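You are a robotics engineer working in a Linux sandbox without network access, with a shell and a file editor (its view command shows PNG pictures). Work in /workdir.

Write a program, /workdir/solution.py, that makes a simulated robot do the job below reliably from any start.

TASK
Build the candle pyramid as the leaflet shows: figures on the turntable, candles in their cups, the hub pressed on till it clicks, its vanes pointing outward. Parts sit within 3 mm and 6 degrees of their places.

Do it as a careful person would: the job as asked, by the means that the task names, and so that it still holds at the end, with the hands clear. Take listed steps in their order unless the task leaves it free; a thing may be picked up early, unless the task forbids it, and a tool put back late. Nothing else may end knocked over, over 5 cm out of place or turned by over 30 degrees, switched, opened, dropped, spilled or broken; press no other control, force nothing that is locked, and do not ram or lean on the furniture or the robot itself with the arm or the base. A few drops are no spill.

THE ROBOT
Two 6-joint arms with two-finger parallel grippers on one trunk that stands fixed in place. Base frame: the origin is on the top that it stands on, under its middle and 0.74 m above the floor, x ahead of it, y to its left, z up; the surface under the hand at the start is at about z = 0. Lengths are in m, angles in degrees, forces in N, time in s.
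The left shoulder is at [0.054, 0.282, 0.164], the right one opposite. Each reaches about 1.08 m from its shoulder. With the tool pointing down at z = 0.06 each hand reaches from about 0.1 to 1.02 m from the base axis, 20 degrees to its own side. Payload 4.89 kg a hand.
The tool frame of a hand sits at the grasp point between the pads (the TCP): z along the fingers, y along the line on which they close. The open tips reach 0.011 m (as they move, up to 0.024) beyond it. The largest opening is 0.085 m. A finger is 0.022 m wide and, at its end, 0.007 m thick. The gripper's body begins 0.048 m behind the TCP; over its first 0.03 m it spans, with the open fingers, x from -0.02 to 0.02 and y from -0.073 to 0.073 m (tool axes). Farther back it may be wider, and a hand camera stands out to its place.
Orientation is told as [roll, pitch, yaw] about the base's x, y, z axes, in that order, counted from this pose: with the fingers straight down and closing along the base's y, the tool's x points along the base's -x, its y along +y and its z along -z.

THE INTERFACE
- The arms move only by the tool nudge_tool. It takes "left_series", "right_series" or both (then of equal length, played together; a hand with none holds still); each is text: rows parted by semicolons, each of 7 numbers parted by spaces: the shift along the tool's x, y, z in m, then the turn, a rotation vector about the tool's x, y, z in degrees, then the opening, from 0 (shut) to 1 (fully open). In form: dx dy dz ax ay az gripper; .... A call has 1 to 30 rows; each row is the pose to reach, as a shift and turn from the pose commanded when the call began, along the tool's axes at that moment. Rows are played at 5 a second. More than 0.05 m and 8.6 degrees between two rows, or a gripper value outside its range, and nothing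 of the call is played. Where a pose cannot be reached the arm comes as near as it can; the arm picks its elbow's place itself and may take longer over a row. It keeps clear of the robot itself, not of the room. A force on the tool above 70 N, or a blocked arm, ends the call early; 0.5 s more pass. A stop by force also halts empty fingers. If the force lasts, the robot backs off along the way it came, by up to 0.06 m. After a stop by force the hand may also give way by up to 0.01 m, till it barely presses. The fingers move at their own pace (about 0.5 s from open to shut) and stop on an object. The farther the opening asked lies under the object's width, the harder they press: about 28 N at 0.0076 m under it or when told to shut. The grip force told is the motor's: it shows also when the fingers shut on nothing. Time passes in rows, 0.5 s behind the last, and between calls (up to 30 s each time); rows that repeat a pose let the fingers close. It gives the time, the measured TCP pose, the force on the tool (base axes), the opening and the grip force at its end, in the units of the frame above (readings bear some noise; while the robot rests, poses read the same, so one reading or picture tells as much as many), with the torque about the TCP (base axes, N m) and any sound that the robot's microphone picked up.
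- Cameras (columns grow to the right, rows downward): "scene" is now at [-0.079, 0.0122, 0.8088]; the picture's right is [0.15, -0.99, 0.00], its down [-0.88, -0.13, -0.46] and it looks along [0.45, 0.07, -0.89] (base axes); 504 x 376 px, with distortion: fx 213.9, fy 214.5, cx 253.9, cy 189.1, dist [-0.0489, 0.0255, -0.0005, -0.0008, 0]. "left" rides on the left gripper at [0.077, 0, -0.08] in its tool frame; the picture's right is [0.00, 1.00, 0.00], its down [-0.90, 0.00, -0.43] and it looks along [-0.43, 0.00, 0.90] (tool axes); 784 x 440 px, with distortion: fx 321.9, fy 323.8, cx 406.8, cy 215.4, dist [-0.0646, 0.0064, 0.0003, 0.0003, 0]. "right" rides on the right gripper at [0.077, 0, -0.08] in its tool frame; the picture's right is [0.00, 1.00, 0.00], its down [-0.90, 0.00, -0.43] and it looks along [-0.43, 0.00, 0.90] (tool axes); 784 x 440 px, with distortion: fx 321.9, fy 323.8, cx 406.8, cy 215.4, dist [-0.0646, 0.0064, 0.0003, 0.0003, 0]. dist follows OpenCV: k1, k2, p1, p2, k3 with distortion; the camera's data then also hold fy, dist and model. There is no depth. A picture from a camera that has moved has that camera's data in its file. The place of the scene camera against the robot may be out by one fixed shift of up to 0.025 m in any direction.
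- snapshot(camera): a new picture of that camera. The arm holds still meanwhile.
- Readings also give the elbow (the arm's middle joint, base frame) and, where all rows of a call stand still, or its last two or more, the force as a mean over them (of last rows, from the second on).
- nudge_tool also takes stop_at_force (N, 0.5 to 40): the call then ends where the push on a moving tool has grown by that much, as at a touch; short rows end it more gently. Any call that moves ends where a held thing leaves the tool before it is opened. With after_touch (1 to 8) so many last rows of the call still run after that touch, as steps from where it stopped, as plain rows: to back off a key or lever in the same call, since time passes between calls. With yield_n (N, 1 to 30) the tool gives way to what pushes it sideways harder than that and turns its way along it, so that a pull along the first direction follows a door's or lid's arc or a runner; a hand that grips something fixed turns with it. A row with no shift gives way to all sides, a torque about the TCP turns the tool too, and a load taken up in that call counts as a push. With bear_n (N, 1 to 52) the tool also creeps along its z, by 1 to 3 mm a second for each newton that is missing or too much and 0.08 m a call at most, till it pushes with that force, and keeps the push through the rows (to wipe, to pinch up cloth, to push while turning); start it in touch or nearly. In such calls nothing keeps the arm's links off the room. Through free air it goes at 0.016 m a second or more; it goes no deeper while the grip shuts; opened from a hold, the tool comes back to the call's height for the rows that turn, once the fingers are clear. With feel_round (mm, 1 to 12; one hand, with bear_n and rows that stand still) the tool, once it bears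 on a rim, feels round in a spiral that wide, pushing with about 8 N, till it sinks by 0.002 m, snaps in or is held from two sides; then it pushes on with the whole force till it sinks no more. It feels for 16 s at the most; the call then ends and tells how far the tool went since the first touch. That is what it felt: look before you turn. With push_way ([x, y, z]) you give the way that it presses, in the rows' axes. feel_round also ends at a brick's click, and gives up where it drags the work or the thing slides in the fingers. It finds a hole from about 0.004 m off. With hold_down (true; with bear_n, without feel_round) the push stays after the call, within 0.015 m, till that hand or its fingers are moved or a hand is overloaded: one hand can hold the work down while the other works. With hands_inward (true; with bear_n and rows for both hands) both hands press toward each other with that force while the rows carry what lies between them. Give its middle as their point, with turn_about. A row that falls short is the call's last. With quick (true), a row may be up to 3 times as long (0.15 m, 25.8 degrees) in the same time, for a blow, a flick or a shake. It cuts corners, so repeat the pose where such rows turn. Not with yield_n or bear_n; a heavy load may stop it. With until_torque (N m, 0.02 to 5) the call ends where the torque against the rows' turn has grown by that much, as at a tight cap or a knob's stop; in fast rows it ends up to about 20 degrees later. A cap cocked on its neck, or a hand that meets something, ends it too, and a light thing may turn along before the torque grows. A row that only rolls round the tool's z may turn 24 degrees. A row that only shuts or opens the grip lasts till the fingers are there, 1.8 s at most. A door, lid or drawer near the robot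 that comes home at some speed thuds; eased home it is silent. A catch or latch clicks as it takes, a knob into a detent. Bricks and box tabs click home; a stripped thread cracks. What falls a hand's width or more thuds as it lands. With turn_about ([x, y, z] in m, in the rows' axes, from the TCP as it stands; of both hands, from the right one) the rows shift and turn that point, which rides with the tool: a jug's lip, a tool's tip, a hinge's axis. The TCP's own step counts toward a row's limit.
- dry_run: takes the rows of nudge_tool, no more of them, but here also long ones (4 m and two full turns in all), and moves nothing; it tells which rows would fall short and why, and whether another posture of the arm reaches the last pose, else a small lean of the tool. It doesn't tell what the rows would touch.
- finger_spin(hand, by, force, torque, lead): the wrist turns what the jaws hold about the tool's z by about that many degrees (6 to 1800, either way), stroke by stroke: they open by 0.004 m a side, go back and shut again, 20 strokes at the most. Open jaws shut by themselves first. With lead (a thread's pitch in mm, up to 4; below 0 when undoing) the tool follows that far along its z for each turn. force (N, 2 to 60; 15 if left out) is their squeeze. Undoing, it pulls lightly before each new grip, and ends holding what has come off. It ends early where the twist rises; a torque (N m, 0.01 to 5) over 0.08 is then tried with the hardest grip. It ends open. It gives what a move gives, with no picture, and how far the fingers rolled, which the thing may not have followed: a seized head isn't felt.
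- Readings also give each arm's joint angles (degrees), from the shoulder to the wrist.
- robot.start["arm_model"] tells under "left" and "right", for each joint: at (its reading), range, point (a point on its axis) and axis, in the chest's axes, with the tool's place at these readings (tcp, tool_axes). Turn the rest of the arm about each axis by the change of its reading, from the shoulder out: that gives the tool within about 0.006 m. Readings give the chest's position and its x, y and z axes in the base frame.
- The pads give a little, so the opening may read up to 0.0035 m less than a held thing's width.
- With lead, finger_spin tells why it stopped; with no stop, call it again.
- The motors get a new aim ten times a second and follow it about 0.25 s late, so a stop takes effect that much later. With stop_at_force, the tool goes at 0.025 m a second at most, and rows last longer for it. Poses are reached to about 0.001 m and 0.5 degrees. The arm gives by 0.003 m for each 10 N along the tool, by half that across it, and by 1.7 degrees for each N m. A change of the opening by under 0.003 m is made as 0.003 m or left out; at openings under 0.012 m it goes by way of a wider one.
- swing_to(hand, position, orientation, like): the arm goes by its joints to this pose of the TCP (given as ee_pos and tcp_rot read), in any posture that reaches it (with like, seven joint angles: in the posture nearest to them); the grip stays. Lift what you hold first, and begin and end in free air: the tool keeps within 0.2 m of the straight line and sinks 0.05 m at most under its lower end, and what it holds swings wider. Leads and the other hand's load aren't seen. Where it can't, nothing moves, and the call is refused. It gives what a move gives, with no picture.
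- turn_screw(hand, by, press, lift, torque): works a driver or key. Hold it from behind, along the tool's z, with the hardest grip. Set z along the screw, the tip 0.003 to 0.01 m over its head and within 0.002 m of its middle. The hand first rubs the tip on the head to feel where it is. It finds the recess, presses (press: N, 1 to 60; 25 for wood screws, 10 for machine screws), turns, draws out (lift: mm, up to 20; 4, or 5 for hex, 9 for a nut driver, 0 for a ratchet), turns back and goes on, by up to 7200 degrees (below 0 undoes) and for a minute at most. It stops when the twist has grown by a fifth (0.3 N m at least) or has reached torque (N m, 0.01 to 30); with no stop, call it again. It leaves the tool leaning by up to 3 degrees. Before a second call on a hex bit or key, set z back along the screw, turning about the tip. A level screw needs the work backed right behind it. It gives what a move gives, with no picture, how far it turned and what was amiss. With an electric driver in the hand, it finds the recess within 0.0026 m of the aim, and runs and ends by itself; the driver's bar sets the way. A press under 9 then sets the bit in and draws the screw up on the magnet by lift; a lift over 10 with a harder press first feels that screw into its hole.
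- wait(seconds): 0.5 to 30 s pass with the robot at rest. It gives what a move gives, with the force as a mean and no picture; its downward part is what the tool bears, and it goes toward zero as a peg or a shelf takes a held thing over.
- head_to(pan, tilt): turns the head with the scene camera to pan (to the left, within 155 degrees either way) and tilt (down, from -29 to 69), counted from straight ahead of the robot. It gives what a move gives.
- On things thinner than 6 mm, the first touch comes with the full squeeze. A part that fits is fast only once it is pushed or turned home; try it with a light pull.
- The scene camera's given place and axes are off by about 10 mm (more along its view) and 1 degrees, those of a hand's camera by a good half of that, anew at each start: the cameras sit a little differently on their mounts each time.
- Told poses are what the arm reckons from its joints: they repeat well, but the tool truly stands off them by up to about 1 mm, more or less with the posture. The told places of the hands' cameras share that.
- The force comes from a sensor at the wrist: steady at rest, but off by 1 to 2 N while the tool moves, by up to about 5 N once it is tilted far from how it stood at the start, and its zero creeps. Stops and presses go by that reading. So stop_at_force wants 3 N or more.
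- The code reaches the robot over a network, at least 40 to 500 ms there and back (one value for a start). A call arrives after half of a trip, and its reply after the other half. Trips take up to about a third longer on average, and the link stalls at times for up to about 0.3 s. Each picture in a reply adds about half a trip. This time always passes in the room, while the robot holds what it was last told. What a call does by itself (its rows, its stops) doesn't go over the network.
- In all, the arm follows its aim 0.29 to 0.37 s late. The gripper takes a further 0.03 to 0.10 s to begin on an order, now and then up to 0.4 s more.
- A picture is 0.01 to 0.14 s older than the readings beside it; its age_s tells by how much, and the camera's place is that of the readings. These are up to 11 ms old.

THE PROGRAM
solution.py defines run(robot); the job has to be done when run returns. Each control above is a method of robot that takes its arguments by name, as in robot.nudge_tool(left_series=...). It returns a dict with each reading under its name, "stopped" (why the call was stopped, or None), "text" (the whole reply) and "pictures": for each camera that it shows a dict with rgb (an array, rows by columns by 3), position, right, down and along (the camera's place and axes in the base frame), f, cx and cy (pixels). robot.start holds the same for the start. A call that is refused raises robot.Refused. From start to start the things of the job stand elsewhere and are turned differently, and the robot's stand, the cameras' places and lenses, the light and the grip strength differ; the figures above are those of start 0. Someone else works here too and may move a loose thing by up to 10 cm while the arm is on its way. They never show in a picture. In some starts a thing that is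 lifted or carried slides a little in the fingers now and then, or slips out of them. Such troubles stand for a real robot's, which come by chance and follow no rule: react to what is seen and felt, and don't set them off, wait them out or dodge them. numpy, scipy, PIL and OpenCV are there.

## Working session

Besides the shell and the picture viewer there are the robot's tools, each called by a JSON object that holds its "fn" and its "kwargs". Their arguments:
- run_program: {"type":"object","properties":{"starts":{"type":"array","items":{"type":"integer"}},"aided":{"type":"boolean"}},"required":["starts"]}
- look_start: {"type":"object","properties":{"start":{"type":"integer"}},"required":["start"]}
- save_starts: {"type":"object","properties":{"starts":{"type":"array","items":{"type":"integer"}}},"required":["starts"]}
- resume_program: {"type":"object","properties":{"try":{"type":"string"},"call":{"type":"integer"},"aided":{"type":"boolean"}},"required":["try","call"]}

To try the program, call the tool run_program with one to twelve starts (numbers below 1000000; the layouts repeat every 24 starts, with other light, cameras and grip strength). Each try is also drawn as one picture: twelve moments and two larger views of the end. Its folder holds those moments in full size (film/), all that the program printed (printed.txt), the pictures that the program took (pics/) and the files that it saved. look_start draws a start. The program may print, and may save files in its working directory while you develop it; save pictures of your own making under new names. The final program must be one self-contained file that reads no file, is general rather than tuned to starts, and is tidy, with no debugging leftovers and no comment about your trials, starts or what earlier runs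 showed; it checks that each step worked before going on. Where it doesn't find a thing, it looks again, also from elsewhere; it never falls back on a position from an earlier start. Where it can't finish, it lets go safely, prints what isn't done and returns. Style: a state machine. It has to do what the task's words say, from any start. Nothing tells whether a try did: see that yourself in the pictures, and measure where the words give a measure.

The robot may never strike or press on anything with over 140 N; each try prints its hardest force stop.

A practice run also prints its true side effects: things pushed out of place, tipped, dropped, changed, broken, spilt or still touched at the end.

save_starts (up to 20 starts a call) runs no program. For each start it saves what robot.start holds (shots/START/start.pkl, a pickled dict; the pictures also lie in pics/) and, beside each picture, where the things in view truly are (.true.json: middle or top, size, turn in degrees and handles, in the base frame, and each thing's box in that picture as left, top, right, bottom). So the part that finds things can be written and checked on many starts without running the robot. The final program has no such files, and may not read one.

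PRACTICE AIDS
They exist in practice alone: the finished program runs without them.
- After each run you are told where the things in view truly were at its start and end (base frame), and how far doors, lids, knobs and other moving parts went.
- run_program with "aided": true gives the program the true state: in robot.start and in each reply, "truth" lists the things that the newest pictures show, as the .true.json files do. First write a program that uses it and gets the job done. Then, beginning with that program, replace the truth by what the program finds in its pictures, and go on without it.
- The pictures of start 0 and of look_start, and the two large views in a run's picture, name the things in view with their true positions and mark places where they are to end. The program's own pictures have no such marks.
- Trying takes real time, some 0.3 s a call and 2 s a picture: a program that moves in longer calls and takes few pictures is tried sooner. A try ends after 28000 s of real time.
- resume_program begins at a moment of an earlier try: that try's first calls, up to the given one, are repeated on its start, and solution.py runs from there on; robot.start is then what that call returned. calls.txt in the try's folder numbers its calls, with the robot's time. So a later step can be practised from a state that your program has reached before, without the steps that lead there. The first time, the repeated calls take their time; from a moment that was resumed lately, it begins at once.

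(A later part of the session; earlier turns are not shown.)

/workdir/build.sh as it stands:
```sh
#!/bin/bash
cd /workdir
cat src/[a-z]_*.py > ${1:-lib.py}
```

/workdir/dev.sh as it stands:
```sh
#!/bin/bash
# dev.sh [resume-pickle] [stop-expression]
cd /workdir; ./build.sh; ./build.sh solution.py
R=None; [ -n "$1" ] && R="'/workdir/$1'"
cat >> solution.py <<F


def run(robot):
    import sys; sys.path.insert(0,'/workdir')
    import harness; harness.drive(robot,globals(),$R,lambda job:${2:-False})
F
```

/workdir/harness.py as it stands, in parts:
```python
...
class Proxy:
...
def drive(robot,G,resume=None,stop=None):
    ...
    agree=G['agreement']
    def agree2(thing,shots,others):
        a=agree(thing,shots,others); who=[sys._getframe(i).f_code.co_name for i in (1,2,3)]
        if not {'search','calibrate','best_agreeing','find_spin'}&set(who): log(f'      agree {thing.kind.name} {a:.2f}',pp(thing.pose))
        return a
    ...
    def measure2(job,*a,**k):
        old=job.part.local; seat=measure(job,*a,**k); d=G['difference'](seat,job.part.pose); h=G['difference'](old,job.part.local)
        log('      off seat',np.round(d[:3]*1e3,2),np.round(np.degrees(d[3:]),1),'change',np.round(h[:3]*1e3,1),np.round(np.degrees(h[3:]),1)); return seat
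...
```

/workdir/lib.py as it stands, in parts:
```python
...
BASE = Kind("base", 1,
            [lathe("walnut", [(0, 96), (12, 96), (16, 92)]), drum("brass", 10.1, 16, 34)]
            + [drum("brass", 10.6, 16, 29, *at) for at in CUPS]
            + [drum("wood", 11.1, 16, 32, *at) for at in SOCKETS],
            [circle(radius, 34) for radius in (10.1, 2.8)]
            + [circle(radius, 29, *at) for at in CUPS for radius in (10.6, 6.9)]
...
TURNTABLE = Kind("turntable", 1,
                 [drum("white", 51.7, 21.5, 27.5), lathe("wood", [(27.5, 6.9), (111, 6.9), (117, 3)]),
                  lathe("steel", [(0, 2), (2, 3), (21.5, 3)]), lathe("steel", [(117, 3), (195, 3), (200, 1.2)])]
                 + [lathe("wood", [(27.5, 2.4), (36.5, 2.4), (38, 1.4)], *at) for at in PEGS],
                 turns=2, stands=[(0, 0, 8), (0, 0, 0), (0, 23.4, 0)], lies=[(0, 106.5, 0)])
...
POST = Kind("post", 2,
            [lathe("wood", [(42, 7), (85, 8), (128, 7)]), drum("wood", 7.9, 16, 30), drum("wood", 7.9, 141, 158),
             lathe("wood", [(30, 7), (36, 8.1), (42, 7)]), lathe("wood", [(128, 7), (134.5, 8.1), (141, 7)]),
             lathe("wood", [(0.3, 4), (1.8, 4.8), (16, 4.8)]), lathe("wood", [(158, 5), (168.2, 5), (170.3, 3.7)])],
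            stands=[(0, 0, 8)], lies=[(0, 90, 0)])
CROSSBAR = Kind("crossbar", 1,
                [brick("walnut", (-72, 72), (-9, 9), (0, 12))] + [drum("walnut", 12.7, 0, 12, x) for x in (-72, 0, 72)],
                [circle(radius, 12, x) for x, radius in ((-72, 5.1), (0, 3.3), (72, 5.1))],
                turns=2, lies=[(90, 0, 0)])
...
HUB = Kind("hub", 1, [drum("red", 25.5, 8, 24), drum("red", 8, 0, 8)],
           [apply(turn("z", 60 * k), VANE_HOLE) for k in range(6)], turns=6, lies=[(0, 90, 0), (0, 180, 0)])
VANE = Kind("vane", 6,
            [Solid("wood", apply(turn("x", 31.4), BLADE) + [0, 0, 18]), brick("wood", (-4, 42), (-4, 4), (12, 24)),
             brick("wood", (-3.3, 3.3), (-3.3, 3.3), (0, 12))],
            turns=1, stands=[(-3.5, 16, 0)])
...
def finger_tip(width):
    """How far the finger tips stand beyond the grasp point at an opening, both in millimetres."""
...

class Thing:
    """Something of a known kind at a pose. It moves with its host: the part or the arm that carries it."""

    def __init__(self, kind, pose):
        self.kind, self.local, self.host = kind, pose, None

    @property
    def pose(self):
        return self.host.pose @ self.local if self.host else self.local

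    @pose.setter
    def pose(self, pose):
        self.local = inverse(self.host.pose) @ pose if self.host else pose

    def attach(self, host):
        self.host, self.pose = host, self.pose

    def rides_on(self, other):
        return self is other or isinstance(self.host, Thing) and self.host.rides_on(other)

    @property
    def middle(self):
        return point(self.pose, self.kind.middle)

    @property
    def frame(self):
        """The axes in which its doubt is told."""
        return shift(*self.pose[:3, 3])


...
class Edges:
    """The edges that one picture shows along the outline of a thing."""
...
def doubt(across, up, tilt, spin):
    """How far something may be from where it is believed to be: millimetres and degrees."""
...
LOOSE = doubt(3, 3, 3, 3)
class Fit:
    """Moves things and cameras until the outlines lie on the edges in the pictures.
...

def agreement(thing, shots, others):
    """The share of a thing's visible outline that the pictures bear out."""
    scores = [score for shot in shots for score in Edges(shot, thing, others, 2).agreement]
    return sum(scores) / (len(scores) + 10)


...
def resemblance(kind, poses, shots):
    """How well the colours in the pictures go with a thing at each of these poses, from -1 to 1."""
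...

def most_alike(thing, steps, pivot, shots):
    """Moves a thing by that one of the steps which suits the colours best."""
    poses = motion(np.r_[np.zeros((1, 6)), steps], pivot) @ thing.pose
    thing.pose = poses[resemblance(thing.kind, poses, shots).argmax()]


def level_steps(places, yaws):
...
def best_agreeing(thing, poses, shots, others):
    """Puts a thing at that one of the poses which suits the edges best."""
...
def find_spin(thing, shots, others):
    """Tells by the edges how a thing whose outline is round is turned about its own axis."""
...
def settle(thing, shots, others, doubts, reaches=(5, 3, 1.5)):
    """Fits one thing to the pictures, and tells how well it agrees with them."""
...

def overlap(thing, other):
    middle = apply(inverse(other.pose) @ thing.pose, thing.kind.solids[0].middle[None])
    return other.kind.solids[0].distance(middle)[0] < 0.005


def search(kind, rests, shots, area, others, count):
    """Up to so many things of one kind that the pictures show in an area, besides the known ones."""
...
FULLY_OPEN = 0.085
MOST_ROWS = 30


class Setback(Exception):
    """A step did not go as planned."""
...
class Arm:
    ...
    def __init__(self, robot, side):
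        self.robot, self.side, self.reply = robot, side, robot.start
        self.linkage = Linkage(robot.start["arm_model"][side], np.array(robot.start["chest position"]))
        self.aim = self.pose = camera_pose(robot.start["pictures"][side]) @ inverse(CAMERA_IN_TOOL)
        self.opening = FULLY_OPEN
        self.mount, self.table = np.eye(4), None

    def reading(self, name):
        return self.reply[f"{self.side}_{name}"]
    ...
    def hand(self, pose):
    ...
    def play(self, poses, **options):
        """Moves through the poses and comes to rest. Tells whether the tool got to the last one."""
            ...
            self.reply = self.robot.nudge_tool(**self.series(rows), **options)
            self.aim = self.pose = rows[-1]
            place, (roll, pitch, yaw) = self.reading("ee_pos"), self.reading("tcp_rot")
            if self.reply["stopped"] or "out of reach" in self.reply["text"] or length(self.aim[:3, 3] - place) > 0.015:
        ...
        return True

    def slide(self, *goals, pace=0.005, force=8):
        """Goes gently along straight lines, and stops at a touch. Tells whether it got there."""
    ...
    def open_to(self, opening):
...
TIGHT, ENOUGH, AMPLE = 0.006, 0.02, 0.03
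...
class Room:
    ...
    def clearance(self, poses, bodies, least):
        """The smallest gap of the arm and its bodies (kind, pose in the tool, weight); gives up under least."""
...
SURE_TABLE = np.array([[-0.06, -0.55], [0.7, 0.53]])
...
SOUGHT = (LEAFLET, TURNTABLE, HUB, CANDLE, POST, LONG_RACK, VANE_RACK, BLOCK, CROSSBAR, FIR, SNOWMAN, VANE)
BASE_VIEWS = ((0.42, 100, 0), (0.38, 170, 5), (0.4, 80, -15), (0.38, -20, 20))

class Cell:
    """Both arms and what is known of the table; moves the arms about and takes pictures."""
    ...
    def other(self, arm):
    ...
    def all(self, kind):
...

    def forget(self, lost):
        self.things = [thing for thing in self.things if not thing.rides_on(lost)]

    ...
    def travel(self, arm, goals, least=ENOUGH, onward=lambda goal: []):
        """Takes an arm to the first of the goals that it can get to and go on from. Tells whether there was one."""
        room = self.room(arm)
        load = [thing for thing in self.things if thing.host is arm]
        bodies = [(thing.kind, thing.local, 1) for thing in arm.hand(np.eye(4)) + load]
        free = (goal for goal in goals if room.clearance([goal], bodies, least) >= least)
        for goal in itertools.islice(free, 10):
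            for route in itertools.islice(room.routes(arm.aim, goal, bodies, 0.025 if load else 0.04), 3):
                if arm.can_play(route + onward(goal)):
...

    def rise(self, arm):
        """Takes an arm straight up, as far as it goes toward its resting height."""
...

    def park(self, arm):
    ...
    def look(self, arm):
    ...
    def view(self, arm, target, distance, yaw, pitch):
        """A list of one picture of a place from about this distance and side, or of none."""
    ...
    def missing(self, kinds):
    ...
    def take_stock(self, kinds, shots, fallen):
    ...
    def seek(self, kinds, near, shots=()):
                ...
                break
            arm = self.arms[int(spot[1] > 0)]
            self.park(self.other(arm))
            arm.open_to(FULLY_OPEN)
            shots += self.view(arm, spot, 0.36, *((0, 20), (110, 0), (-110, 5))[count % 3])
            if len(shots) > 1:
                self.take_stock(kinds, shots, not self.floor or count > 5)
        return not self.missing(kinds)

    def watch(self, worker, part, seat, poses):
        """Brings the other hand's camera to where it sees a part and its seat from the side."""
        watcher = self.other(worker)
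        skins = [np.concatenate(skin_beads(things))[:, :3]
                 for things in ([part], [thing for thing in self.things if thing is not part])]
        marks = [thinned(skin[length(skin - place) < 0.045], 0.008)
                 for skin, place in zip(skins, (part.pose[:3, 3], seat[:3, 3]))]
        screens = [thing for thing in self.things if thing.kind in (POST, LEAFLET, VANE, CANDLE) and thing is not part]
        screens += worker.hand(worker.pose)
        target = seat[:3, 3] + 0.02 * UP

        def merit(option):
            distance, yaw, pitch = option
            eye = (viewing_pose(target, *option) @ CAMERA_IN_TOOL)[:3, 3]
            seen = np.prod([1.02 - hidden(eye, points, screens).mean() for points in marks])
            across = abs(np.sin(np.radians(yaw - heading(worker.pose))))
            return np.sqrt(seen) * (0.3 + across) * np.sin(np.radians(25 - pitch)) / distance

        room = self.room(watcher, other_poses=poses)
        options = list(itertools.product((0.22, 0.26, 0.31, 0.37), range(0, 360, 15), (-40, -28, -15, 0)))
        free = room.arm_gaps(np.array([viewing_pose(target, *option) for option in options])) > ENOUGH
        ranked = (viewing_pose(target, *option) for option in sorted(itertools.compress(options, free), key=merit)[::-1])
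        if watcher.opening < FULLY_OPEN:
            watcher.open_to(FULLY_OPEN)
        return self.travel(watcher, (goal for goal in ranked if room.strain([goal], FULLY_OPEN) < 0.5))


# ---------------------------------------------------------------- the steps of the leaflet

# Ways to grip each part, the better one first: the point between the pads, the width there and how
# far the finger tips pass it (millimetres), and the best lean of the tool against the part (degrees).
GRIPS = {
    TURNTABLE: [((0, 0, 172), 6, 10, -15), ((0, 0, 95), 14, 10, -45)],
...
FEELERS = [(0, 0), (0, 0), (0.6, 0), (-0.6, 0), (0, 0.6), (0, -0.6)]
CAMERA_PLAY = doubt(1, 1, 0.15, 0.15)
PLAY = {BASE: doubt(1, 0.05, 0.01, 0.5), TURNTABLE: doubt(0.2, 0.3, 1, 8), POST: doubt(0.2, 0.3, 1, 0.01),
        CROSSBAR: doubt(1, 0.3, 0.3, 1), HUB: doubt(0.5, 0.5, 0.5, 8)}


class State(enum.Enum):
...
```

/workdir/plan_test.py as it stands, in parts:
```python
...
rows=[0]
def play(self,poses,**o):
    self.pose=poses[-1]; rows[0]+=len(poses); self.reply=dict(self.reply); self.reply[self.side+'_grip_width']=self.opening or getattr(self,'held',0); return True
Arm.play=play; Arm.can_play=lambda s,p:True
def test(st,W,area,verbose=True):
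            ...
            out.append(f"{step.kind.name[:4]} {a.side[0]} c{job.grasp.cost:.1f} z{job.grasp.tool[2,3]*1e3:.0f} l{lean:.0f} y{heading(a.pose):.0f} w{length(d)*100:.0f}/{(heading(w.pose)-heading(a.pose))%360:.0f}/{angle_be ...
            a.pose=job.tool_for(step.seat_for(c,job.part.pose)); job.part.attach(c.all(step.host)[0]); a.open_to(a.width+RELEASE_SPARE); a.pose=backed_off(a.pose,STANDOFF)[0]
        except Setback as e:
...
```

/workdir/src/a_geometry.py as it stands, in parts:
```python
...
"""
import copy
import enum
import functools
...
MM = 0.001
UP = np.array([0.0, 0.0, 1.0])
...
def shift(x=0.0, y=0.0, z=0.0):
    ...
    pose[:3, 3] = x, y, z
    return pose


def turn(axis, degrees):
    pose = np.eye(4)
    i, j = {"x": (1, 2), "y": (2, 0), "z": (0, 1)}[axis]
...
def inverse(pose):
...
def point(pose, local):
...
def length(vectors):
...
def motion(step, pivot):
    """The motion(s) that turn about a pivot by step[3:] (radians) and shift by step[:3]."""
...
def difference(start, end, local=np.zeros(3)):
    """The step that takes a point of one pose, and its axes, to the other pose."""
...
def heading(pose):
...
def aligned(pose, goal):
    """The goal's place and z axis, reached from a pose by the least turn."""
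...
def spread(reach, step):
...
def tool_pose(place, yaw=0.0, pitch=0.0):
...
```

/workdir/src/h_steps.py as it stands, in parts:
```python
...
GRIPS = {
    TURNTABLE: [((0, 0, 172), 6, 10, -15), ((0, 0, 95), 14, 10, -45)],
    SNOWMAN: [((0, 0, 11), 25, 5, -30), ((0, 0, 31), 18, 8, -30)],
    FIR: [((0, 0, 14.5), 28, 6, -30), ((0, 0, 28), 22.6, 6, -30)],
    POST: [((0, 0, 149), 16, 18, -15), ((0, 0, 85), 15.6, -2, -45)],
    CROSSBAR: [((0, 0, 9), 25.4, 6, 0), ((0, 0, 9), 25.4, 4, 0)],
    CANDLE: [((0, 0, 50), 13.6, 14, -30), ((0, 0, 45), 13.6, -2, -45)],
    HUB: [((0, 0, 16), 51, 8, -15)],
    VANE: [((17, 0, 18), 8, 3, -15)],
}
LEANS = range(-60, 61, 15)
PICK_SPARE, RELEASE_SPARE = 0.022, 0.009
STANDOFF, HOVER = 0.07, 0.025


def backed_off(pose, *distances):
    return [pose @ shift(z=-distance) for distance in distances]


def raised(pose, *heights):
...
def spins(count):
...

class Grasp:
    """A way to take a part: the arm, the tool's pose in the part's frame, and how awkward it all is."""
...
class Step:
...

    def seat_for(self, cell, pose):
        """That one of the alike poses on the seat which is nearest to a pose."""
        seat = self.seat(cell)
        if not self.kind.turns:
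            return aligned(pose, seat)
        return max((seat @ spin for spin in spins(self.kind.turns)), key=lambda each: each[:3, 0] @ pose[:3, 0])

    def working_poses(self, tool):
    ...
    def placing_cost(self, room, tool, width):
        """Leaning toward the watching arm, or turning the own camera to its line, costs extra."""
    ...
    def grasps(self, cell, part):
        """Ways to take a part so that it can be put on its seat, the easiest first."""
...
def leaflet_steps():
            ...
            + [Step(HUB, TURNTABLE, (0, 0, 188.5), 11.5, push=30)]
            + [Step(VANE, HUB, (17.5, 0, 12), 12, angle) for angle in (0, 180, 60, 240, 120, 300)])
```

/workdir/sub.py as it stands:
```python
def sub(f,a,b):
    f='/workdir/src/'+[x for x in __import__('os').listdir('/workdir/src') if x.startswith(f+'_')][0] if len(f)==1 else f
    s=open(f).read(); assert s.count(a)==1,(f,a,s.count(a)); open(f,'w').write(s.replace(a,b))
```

```bash
cd /workdir && python - <<'E'
from sub import sub
sub('c','''def agreement(thing, shots, others):
    """The share of a thing's visible outline that the pictures bear out."""
    scores = [score for shot in shots for score in Edges(shot, thing, others, 2).agreement]
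    return sum(scores) / (len(scores) + 10)
''','''def agreement(thing, shots, others, trust=0.0):
    """The share of a thing's visible outline that the pictures bear out; trust where they do not show it."""
    scores = [score for shot in shots for score in Edges(shot, thing, others, 2).agreement]
    return np.mean(scores + [trust] * 10)


def is_gone(thing, shots, others):
    return agreement(thing, shots, others, trust=1.5) < 0.65 * thing.kind.convincing
''')
sub('c','''def most_alike(thing, steps, pivot, shots):
    """Moves a thing by that one of the steps which suits the colours best."""
    poses = motion(np.r_[np.zeros((1, 6)), steps], pivot) @ thing.pose
    thing.pose = poses[resemblance(thing.kind, poses, shots).argmax()]
''','''def most_alike(thing, steps, pivot, shots, riders=()):
    """Moves a thing by that one of the steps which suits its colours, and those of its riders, best."""
    moves = motion(np.r_[np.zeros((1, 6)), steps], pivot)
    scores = sum(resemblance(each.kind, moves @ each.pose, shots) for each in (thing, *riders))
    thing.pose = moves[scores.argmax()] @ thing.pose
''')
sub('e','''        self.mount, self.table = np.eye(4), None
''','''        self.mount, self.table = np.eye(4), None
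        self.heard = ""
''')
sub('e','''            self.aim = self.pose = rows[-1]
''','''            self.heard += str(self.reply.get("heard", ""))
            self.aim = self.pose = rows[-1]
''')
sub('g','''BASE_VIEWS =''','''CAMERA_PLAY = doubt(1, 1, 0.15, 0.15)
PEG_PLAY = doubt(0.3, 0.3, 1, 0.01)
PLAY = {BASE: doubt(1, 0.05, 0.01, 0.5), TURNTABLE: doubt(0.2, 0.3, 1, 5), CROSSBAR: doubt(1, 0.3, 0.3, 1),
        HUB: doubt(0.3, 0.5, 0.5, 5), VANE: doubt(0.3, 0.3, 1, 1)}
BASE_VIEWS =''')
sub('g','''    def forget(self, lost):''','''    @property
    def base(self):
        return self.things[0]

    def riders(self, host):
        return [thing for thing in self.things if thing.rides_on(host) and thing is not host]

    def load(self, arm):
        return [thing for thing in self.things if thing.host is arm]

    def bodies(self, arm):
        return [(thing.kind, thing.local, 1) for thing in arm.hand(np.eye(4)) + self.load(arm)]

    def forget(self, lost):''')
sub('g','''        room = self.room(arm)
        load = [thing for thing in self.things if thing.host is arm]
        bodies = [(thing.kind, thing.local, 1) for thing in arm.hand(np.eye(4)) + load]
''','''        room, bodies = self.room(arm), self.bodies(arm)
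''')
sub('g','0.025 if load else','0.025 if self.load(arm) else')
sub('g','''    def rise(self, arm):''','''    def withdraw(self, arm):
        """Draws a hand gently out of a tight place: straight up with a load, else along its fingers."""
        if not self.load(arm) and not arm.opening:
            arm.open_to(arm.width + RELEASE_SPARE)
        if self.room(arm).clearance([arm.aim], self.bodies(arm), ENOUGH) < ENOUGH:
            arm.slide(*(raised if self.load(arm) else backed_off)(arm.aim, STANDOFF))

    def rise(self, arm):''')
sub('g','''            arm = self.arms[int(spot[1] > 0)]
            self.park(self.other(arm))
            arm.open_to(FULLY_OPEN)
            shots += self.view(arm, spot, 0.36, *((0, 20), (110, 0), (-110, 5))[count % 3])
            if len(shots) > 1:
                self.take_stock(kinds, shots, not self.floor or count > 5)
        return not self.missing(kinds)
''','''            arm = self.arms[int(spot[1] > 0)]
            self.make_ready_to_look(arm)
            shots += self.view(arm, spot, 0.36, *((0, 20), (110, 0), (-110, 5))[count % 3])
            if len(shots) > 1:
                self.take_stock(SOUGHT, shots, not self.floor or count > 5)
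        return not self.missing(kinds)

    def make_ready_to_look(self, arm):
        self.park(self.other(arm))
        if arm.opening < FULLY_OPEN:
            self.park(arm)
            arm.open_to(FULLY_OPEN)

    def track(self, shots, loose=()):
        """Fits all that is built, and parts that may be farther off, to new pictures. Gives what is not borne out."""
        built = [thing for thing in [self.base] + self.riders(self.base) if thing not in loose]
        fit = Fit([([shot], CAMERA_PLAY) for shot in shots] + [([thing], LOOSE) for thing in loose]
                  + [([thing], PLAY.get(thing.kind, PEG_PLAY)) for thing in built])
        fit.run([*built, *loose], shots, self.things, (6, 4, 2.5, 1.5, 1.5))
        return [thing for thing in built if is_gone(thing, shots, self.things)]

    def review(self):
        """Looks at what is built from several sides. Follows the base and the turntable, and forgets what is gone."""
        base, shots = self.base, []
        for arm in self.arms:
            if not self.load(arm):
                self.make_ready_to_look(arm)
                for yaw in (60, 135):
                    shots += self.view(arm, base.middle + 0.07 * UP, 0.36, yaw, -15)
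        if is_gone(base, shots, self.things):
            for found in search(BASE, BASE.stands, shots, self.area, [], 1):
                base.pose = nearest_alike(BASE, found.pose, base.pose)
        for turntable in self.all(TURNTABLE):
            if any(is_gone(thing, shots, self.things) for thing in self.riders(turntable)):
                most_alike(turntable, level_steps([(0, 0)], range(0, 360, 2)), turntable.middle, shots,
                           self.riders(turntable))
            elif turntable.host and not self.riders(turntable):
                find_spin(turntable, shots, self.things)
        gone = self.track(shots)
        if base in gone:
            raise Setback("the base is not seen")
        for thing in gone:
            self.forget(thing)
''')
s=open('src/h_steps.py').read()
a=s.index('def backed_off'); b=s.index('class Grasp')
open('src/a_geometry.py','a').write(s[a:b])
s=s[:a]+s[b:]
open('src/h_steps.py','w').write(s)
sub('a','    return pose\n\n\n\ndef','    return pose\n\n\ndef')
sub('h','''PICK_SPARE, RELEASE_SPARE = 0.022, 0.009
STANDOFF, HOVER = 0.07, 0.025
''','')
sub('e','MOST_ROWS = 30\n','''PICK_SPARE, RELEASE_SPARE = 0.022, 0.008
STANDOFF, HOVER = 0.07, 0.025
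MOST_ROWS = 30
''')
sub('h','''    def seat_for(self, cell, pose):
        """That one of the alike poses on the seat which is nearest to a pose."""
        seat = self.seat(cell)
        if not self.kind.turns:
            return aligned(pose, seat)
        return max((seat @ spin for spin in spins(self.kind.turns)), key=lambda each: each[:3, 0] @ pose[:3, 0])
''','''    def seat_for(self, cell, part):
        return nearest_alike(self.kind, self.seat(cell), part.pose)

    def is_seated(self, cell, part):
        miss = difference(self.seat_for(cell, part), part.pose)
        return length(miss[:3]) < 0.0025 and np.degrees(length(miss[3:5 if self.kind in SPINNING else 6])) < 5.5
''')
sub('h','LEANS =','SPINNING = (TURNTABLE, HUB)\nLEANS =')
sub('h','(0, 0, 14.5), 28,','(0, 0, 14.5), 28.6,')
sub('h','(0, 0, 16), 51,','(0, 0, 16), 52,')
sub('h','[((17, 0, 18), 8, 3, -15)]','[((18, 0, 18), 8, 4, 0), ((19.5, 0, 19), 8, 2, -15)]')
sub('h','(17.5, 0, 12), 12','(17.5, 0, 12.6), 12')
sub('b','''class Thing:''','''def nearest_alike(kind, pose, near):
    """Of the poses in which a thing looks as it does at one, the nearest to another."""
    if not kind.turns:
        return aligned(near, pose)
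    return max((pose @ spin for spin in spins(kind.turns)), key=lambda each: each[:3, 0] @ near[:3, 0])


class Thing:''')
E
cat > src/j_job.py <<'E'
# ---------------------------------------------------------------- the job

MOST_SETBACKS = 7
TOUCH, NUDGE = 4, 10
OVER_RIM, SEATED, POST_TENON = 0.003, 0.0015, 0.016
FEELERS = [(0, 0), (0, 0), (0.6, 0), (-0.6, 0), (0, 0.6), (0, -0.6)]


class State(enum.Enum):
    SURVEY = enum.auto()
    CHOOSE = enum.auto()
    SEEK = enum.auto()
    APPROACH = enum.auto()
    GRIP = enum.auto()
    CARRY = enum.auto()
    LINE_UP = enum.auto()
    INSERT = enum.auto()
    RELEASE = enum.auto()
    PRESS = enum.auto()
    CHECK = enum.auto()
    RECOVER = enum.auto()
    INSPECT = enum.auto()
    PUT_BACK = enum.auto()
    FINISH = enum.auto()
    DONE = enum.auto()


class Job:
    """The state machine. Each state has the method of its name, which returns the next state."""

    def __init__(self, robot):
        self.robot, self.cell, self.steps = robot, Cell(robot), leaflet_steps()
        self.state = State.SURVEY
        self.step = self.part = self.grasp = self.origin = self.entry = None
        self.last_seen = np.r_[SURE_TABLE.mean(0), 0.0]
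        self.misses = 0
        self.setbacks = collections.Counter()

    def advance(self):
        try:
            self.state = getattr(self, self.state.name.lower())()
        except (Setback, self.robot.Refused) as setback:
            print(f"{self.state.name}: {setback}")
            self.setbacks[self.step] += 1
            onward = State.RECOVER if self.setbacks[self.step] < MOST_SETBACKS else State.PUT_BACK
            self.state = {State.PUT_BACK: State.FINISH, State.FINISH: State.DONE}.get(self.state, onward)

    @property
    def arm(self):
        return self.grasp.arm

    @property
    def holding(self):
        return any(self.cell.load(arm) for arm in self.cell.arms)

    def survey(self):
        cell = self.cell
        shots = cell.survey()
        cell.take_stock(SOUGHT, shots, False)
        cell.seek(SOUGHT, cell.base.middle, shots)
        cell.floor = 0.0
        return State.CHOOSE

    def choose(self):
        self.step = next((step for step in self.steps if not step.part), None)
        if not self.step:
            return State.INSPECT
        return State.SEEK if self.cell.missing(GRIPS) else State.APPROACH

    def seek(self):
        return State.APPROACH if self.cell.seek(GRIPS, self.last_seen * [1, 1, 0]) else State.FINISH

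    def approach(self):
        cell = self.cell
        for arm in cell.arms:
            cell.park(arm)
        loose = [thing for thing in cell.all(self.step.kind) if not thing.host]
        for self.part in sorted(loose, key=lambda thing: length(thing.middle - cell.base.middle)):
            for self.grasp in self.step.grasps(cell, self.part)[:8]:
                tool = self.part.pose @ self.grasp.tool
                self.arm.open_to(self.grasp.width + PICK_SPARE)
                if cell.travel(self.arm, backed_off(tool, STANDOFF), TIGHT, lambda goal: [tool]):
                    return State.GRIP
        raise Setback(f"there is no way to take the {self.step.kind.name}")

    def grip(self):
        cell, arm, part = self.cell, self.arm, self.part
        self.last_seen = part.middle
        for ahead in (0.03, 0.0):
            seen = settle(part, [cell.look(arm)], cell.things, doubt(4, 0.3, 1, 5), (8, 5, 3, 1.5))
            if seen < 0.8 * part.kind.convincing:
                cell.forget(part)
                raise Setback(f"the {part.kind.name} is not where it was")
            if not arm.slide(*backed_off(part.pose @ self.grasp.tool, ahead, 0.0)):
                cell.forget(part)
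                raise Setback("the fingers met something")
        arm.open_to(0.0)
        if abs(arm.width - self.grasp.width) > 0.004:
            cell.forget(part)
            raise Setback(f"the fingers shut to {arm.width / MM:.1f} mm")
        self.origin, arm.heard = part.pose, ""
        part.attach(arm)
        if not arm.slide(*raised(arm.aim, 0.04)):
            raise Setback(f"the {part.kind.name} does not come away")
        return State.CARRY

    def carry(self):
        cell, arm, step = self.cell, self.arm, self.step
        cell.park(cell.other(arm))
        room, height = cell.room(arm), step.depth + HOVER
        tools = [self.tool_for(step.seat(cell) @ spin) for spin in spins(step.kind.turns or 24)]
        costs = [step.placing_cost(room, tool, self.grasp.width) for tool in tools]
        goals = [raised(tools[index], height)[0] for index in np.argsort(costs) if costs[index] < np.inf]
        if not cell.travel(arm, goals, TIGHT, lambda goal: raised(goal, -height)):
            raise Setback("there is no way to the seat")
        if not cell.watch(arm, self.part, step.seat(cell), step.working_poses(*raised(arm.pose, -height))):
            raise Setback("there is no place to watch from")
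        self.misses = 0
        return State.LINE_UP

    def line_up(self):
        self.entry = self.bring_to(self.step.depth)
        if self.part.kind is CROSSBAR:
            threaded = shift(z=-0.012) @ self.entry
            over_posts = self.tool_for(shift(z=OVER_RIM) @ self.mouth(POST_TENON))
            if not self.arm.slide(threaded, over_posts, pace=MM, force=TOUCH):
                return self.missed()
            self.entry = self.bring_to(POST_TENON)
        return State.INSERT

    def insert(self):
        arm, slack = self.arm, SEATED * (2 if self.step.push else 1)
        home = self.tool_for(self.mouth(0.0))
        arm.slide(*raised(self.entry, 0.0, -2 * OVER_RIM), *raised(home, -0.003), pace=MM, force=TOUCH)
        if (self.entry - arm.pose)[2, 3] < 2 * OVER_RIM:
            return self.missed()
        if self.height() > slack:
            arm.slide(*raised(arm.aim, -self.height() - 0.005), pace=MM, force=NUDGE)
        self.measure()
        return State.RELEASE if self.height() < slack else self.missed()

    def release(self):
        arm = self.arm
        self.part.attach(None)
        arm.open_to(arm.width + RELEASE_SPARE)
        arm.slide(*backed_off(arm.aim, STANDOFF))
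        return State.PRESS if self.step.push else State.CHECK

    def press(self):
        """Presses on the middle of the part with the tips of the shut fingers, until it clicks."""
        arm = self.arm
        self.measure()
        top = point(self.part.pose, self.part.kind.corners.max(0) * UP)
        tools = [tool_pose(top + (finger_tip(0) + 10) * MM * UP, heading(arm.pose) + yaw) for yaw in (180, 135, 225, 0)]
        arm.open_to(0.0)
        if not self.step.is_seated(self.cell, self.part) or not self.cell.travel(arm, tools, TIGHT):
            raise Setback(f"the {self.part.kind.name} cannot be pressed as it sits")
        above = arm.aim
        for force in (self.step.push, 1.5 * self.step.push):
            arm.slide(*raised(above, -0.012 - force * 0.4 * MM), pace=MM, force=force)
            arm.slide(above, force=40)
            if "snap" in arm.heard or "click" in arm.heard:
                arm.slide(*raised(above, 0.04))
                return State.CHECK
        raise Setback(f"the {self.part.kind.name} does not click")

    def check(self):
        self.measure()
        if not self.step.is_seated(self.cell, self.part):
            raise Setback(f"the {self.part.kind.name} does not sit right")
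        self.part.attach(self.cell.all(self.step.host)[0])
        self.step.part = self.part
        return State.CHOOSE

    def recover(self):
        cell = self.cell
        if self.holding:
            self.arm.open_to(0.0)
            if self.arm.width < 0.003:
                print(f"The {self.part.kind.name} has slipped out.")
                self.last_seen = self.part.middle
                cell.forget(self.part)
        for arm in cell.arms:
            cell.withdraw(arm)
        return State.SURVEY if cell.floor else State.INSPECT

    def inspect(self):
        """Looks over all that is built, and opens the steps again whose parts are not in their places."""
        cell = self.cell
        cell.review()
        for step in self.steps:
            if step.part and not (step.part in cell.things and step.is_seated(cell, step.part)):
                print(f"The {step.kind.name} is no longer in its place.")
                step.part.attach(None)
                step.part = None
        due = next((step for step in self.steps if not step.part), None)
        if self.holding:
            return State.CARRY if due is self.step else State.PUT_BACK
        return State.CHOOSE if due else State.FINISH

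    def put_back(self):
        """Sets a held part down where it was taken from."""
        if self.holding:
            arm, tool = self.arm, self.tool_for(self.origin)
            self.cell.withdraw(arm)
            self.cell.park(self.cell.other(arm))
            self.cell.travel(arm, raised(tool, 0.04, 0.08, 0.15), TIGHT)
            arm.slide(*raised(arm.aim, (tool - arm.aim)[2, 3] - 0.003), force=TOUCH)
            self.part.attach(None)
            self.cell.withdraw(arm)
        return State.CHOOSE if self.setbacks[self.step] < MOST_SETBACKS else State.FINISH

    def finish(self):
        left = [step.kind.name for step in self.steps if not step.part]
        print(f"Not in place: {', '.join(left)}." if left else "The pyramid is built.")
        for arm in self.cell.arms:
            self.cell.withdraw(arm)
            self.cell.park(arm)
        return State.DONE

    # What the states share.

    def measure(self):
        """Fits the part and all that is built to a picture from each hand."""
        cell, part = self.cell, self.part
        shots = [cell.look(arm) for arm in cell.arms]
        before = [(thing, thing.local) for thing in cell.things]
        gone = cell.track(shots, [part])
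        if gone:
            for thing, thing.local in before:
                pass
            raise Setback(f"the {gone[0].kind.name} is not where it was")
        if agreement(part, shots, cell.things) < part.kind.convincing:
            find_slid(part, self.arm.pose, shots, cell.things)
            if agreement(part, shots, cell.things) < 0.7 * part.kind.convincing:
                raise Setback(f"the {part.kind.name} is not where it should be")

    def tool_for(self, pose):
        return pose @ inverse(self.part.local)

    def height(self):
        return (self.part.pose - self.step.seat(self.cell))[2, 3]

    def mouth(self, depth):
        """The part's pose where it is about to go onto or into what takes it, so far from its seat."""
        pose = self.step.seat_for(self.cell, self.part) @ shift(z=depth)
        if self.part.kind is CROSSBAR:
            guides = self.cell.all(TURNTABLE if depth == self.step.depth else POST)
            tips = np.array([point(thing.pose, thing.kind.corners.max(0) * UP) for thing in guides])
            along, across, _ = (tips[-1] - tips[0]) @ pose[:3, :3]
            pose = pose @ turn("z", np.degrees(across / along) if along else 0.0)
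            pose[:2, 3] = tips.mean(0)[:2]
        return pose

    def bring_to(self, depth):
        """Lines the part up just over a rim. The last bit is made by a tilt, which the arm does more finely."""
        arm, tilts = self.arm, self.part.kind is not CROSSBAR
        for near in np.linspace(0.8 if tilts else 0.45, 1.3, 7) * MM:
            self.measure()
            goal = shift(z=OVER_RIM) @ self.mouth(depth)
            miss = difference(self.part.pose, goal)
            if length(miss[:2]) < near and abs(miss[2]) < 1.5 * MM and np.degrees(length(miss[3:])) < 2:
                lever = self.part.pose[:3, 3] - arm.pose[:3, 3]
                aside = np.r_[miss[:2] + np.array(FEELERS[self.misses]) * MM, 0.0] * tilts
                return motion(np.r_[0, 0, 0, np.cross(lever, aside) / (lever @ lever)], arm.aim[:3, 3]) @ arm.aim
            if not arm.slide(*raised(self.tool_for(goal), max(0.0, -miss[2]), 0.0), force=TOUCH):
                break
        raise Setback(f"the {self.part.kind.name} does not line up")

    def missed(self):
        self.arm.slide(self.entry)
        self.misses += 1
        if self.misses == len(FEELERS):
            raise Setback(f"the {self.part.kind.name} does not go in")
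        return State.LINE_UP


def run(robot):
    job = Job(robot)
    while job.state is not State.DONE:
        job.advance()
E
python - <<'E'
from sub import sub
sub('a','import copy\n','import collections\nimport copy\n')
sub('j','''        before = [(thing, thing.local) for thing in cell.things]
        gone = cell.track(shots, [part])
        if gone:
            for thing, thing.local in before:
                pass
            raise Setback(f"the {gone[0].kind.name} is not where it was")
''','''        for gone in cell.track(shots, [part]):
            raise Setback(f"the {gone.kind.name} is not where it was")
''')
sub('g','''        fit.run([*built, *loose], shots, self.things, (6, 4, 2.5, 1.5, 1.5))
        return [thing for thing in built if is_gone(thing, shots, self.things)]
''','''        before = [thing.local for thing in built]
        fit.run([*built, *loose], shots, self.things, (6, 4, 2.5, 1.5, 1.5))
        gone = [thing for thing in built if is_gone(thing, shots, self.things)]
        if gone:
            for thing, local in zip(built, before):
                thing.local = local
        return gone
''')
sub('c','''def overlap(thing, other):''','''def find_slid(thing, tool, shots, others):
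    """Finds a thing again that has slid or swung between the pads of a tool."""
    steps = np.array([np.r_[tool[:3, :3] @ [x, 0, z], tool[:3, 1] * np.radians(angle)] for x, z, angle
                      in itertools.product(spread(0.015, 0.0025), spread(0.02, 0.0025), spread(32, 2))])
    trials = [Thing(thing.kind, thing.pose) for _ in range(3)]
    for trial, some in zip(trials, (steps, steps[length(steps[:, 3:]) < np.radians(5)])):
        most_alike(trial, some, tool[:3, 3], shots)
        settle(trial, shots, [other for other in others if other is not thing], LOOSE, (6, 4, 2.5, 1.5))
    best_agreeing(thing, [trial.pose for trial in trials], shots, others)


def overlap(thing, other):''')
sub('/workdir/harness.py','''    def agree2(thing,shots,others):
        a=agree(thing,shots,others); who=[sys._getframe(i).f_code.co_name for i in (1,2,3)]
        if not {'search','calibrate','best_agreeing','find_spin'}&set(who): log''','''    def agree2(thing,shots,others,**k):
        a=agree(thing,shots,others,**k); who=[sys._getframe(i).f_code.co_name for i in (1,2,3)]
        if not {'search','calibrate','best_agreeing','find_spin'}&set(who) and not (k and a>0.6): log''')
sub('/workdir/harness.py',"seat=measure(job,*a,**k);","measure(job,*a,**k); seat=job.step.seat_for(job.cell,job.part);")
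sub('/workdir/plan_test.py',"step.seat_for(c,job.part.pose)","step.seat_for(c,job.part)")
E
sed -i 's/self.pose=poses\[-1\]/self.aim=self.pose=poses[-1]/; s/a\.pose=/a.aim=a.pose=/g' plan_test.py
./dev.sh; (python plan_test.py 13 5 14 > v/o1.txt &  python plan_test.py 20 7 9 > v/o2.txt; wait); cat v/o1.txt v/o2.txt
```

```text
Traceback (most recent call last):
  File "<stdin>", line 122, in <module>
  File "/workdir/sub.py", line 3, in sub
    s=open(f).read(); assert s.count(a)==1,(f,a,s.count(a)); open(f,'w').write(s.replace(a,b))
                             ^^^^^^^^^^^^^
AssertionError: ('/workdir/src/a_geometry.py', '    return pose\n\n\n\ndef', 0)
Traceback (most recent call last):
  File "/workdir/plan_test.py", line 33, in <module>
    test(st,pickle.load(open(f'v/w{st}.pkl','rb')),np.array([[-.08,y-1.19],[.73,y]]))
    ~~~~^^^^^^^^^^^^^^^^^^^^^^^^^^^^^^^^^^^^^^^^^^^^^^^^^^^^^^^^^^^^^^^^^^^^^^^^^^^^^
  File "/workdir/plan_test.py", line 21, in test
    a.aim=a.pose=job.tool_for(step.seat_for(c,job.part)); job.part.attach(c.all(step.host)[0]); a.open_to(a.width+RELEASE_SPARE); a.aim=a.pose=backed_off(a.pose,STANDOFF)[0]
                              ~~~~~~~~~~~~~^^^^^^^^^^^^
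  File "/workdir/lib.py", line 1265, in seat_for
    return max((seat @ spin for spin in spins(self.kind.turns)), key=lambda each: each[:3, 0] @ pose[:3, 0])
  File "/workdir/lib.py", line 1265, in <lambda>
    return max((seat @ spin for spin in spins(self.kind.turns)), key=lambda each: each[:3, 0] @ pose[:3, 0])
                                                                                                ~~~~^^^^^^^
TypeError: 'Thing' object is not subscriptable
Traceback (most recent call last):
  File "/workdir/plan_test.py", line 33, in <module>
    test(st,pickle.load(open(f'v/w{st}.pkl','rb')),np.array([[-.08,y-1.19],[.73,y]]))
    ~~~~^^^^^^^^^^^^^^^^^^^^^^^^^^^^^^^^^^^^^^^^^^^^^^^^^^^^^^^^^^^^^^^^^^^^^^^^^^^^^
  File "/workdir/plan_test.py", line 21, in test
    a.aim=a.pose=job.tool_for(step.seat_for(c,job.part)); job.part.attach(c.all(step.host)[0]); a.open_to(a.width+RELEASE_SPARE); a.aim=a.pose=backed_off(a.pose,STANDOFF)[0]
                              ~~~~~~~~~~~~~^^^^^^^^^^^^
  File "/workdir/lib.py", line 1264, in seat_for
    return aligned(pose, seat)
  File "/workdir/lib.py", line 92, in aligned
    axis = unit(np.cross(pose[:3, 2], goal[:3, 2]))
                         ~~~~^^^^^^^
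TypeError: 'Thing' object is not subscriptable
```

```bash
cd /workdir && python - <<'E'
from sub import sub
sub('h','''PICK_SPARE, RELEASE_SPARE = 0.022, 0.009
STANDOFF, HOVER = 0.07, 0.025
''','')
sub('e','MOST_ROWS = 30\n','''PICK_SPARE, RELEASE_SPARE = 0.022, 0.008
STANDOFF, HOVER = 0.07, 0.025
MOST_ROWS = 30
''')
sub('h','''    def seat_for(self, cell, pose):
        """That one of the alike poses on the seat which is nearest to a pose."""
        seat = self.seat(cell)
        if not self.kind.turns:
            return aligned(pose, seat)
        return max((seat @ spin for spin in spins(self.kind.turns)), key=lambda each: each[:3, 0] @ pose[:3, 0])
''','''    def seat_for(self, cell, part):
        return nearest_alike(self.kind, self.seat(cell), part.pose)

    def is_seated(self, cell, part):
        miss = difference(self.seat_for(cell, part), part.pose)
        return length(miss[:3]) < 0.0025 and np.degrees(length(miss[3:5 if self.kind in SPINNING else 6])) < 5.5
''')
sub('h','LEANS =','SPINNING = (TURNTABLE, HUB)\nLEANS =')
sub('h','(0, 0, 14.5), 28,','(0, 0, 14.5), 28.6,')
sub('h','(0, 0, 16), 51,','(0, 0, 16), 52,')
sub('h','[((17, 0, 18), 8, 3, -15)]','[((18, 0, 18), 8, 4, 0), ((19.5, 0, 19), 8, 2, -15)]')
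sub('h','(17.5, 0, 12), 12','(17.5, 0, 12.6), 12')
sub('b','''class Thing:''','''def nearest_alike(kind, pose, near):
    """Of the poses in which a thing looks as it does at one, the nearest to another."""
    if not kind.turns:
        return aligned(near, pose)
    return max((pose @ spin for spin in spins(kind.turns)), key=lambda each: each[:3, 0] @ near[:3, 0])


class Thing:''')
E
./dev.sh; export OMP_NUM_THREADS=1; (python plan_test.py 13 5 14 > v/o1.txt &  python plan_test.py 20 7 9 > v/o2.txt; wait); cat v/o1.txt v/o2.txt | tr '|' '\n' | grep "FAIL\|turn\|c[4-9]"
```

```text
13 34s turntable FAIL there is no way to take the turntable 4s 
 vane r c4.8 z38 l-30 y95 w32/295/62 1+1s 
 vane FAIL there is no way to the seat 1s 
5 40s turn l c0.1 z186 l-15 y178 w23/107/61 0+2s 
 vane r c5.6 z35 l30 y-92 w32/107/62 1+1s 
 vane r c4.0 z40 l-15 y148 w27/257/62 1+1s 
14 32s turn l c1.3 z182 l-45 y-0 w23/270/61 1+1s 
 candle FAIL there is no way to the seat 3s 
 vane r c4.2 z40 l-15 y-30 w27/90/62 1+1s 
20 58s turn r c2.9 z184 l-30 y-136 w23/106/61 3+1s 
 candle FAIL there is no way to take the candle 11s 
 vane l c4.7 z41 l0 y89 w27/271/62 1+1s 
7 31s turntable FAIL there is no way to take the turntable 0s 
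 vane FAIL there is no way to take the vane 1s
9 32s turntable FAIL there is no way to the seat 2s 
 snowman FAIL there is no way to take the snowman 4s 
 vane r c4.4 z38 l-30 y82 w32/293/62 1+1s 
```

```bash
cd /workdir && ./dev.sh "" "job.state.name=='CHOOSE'"
```

```text
(no output)
```

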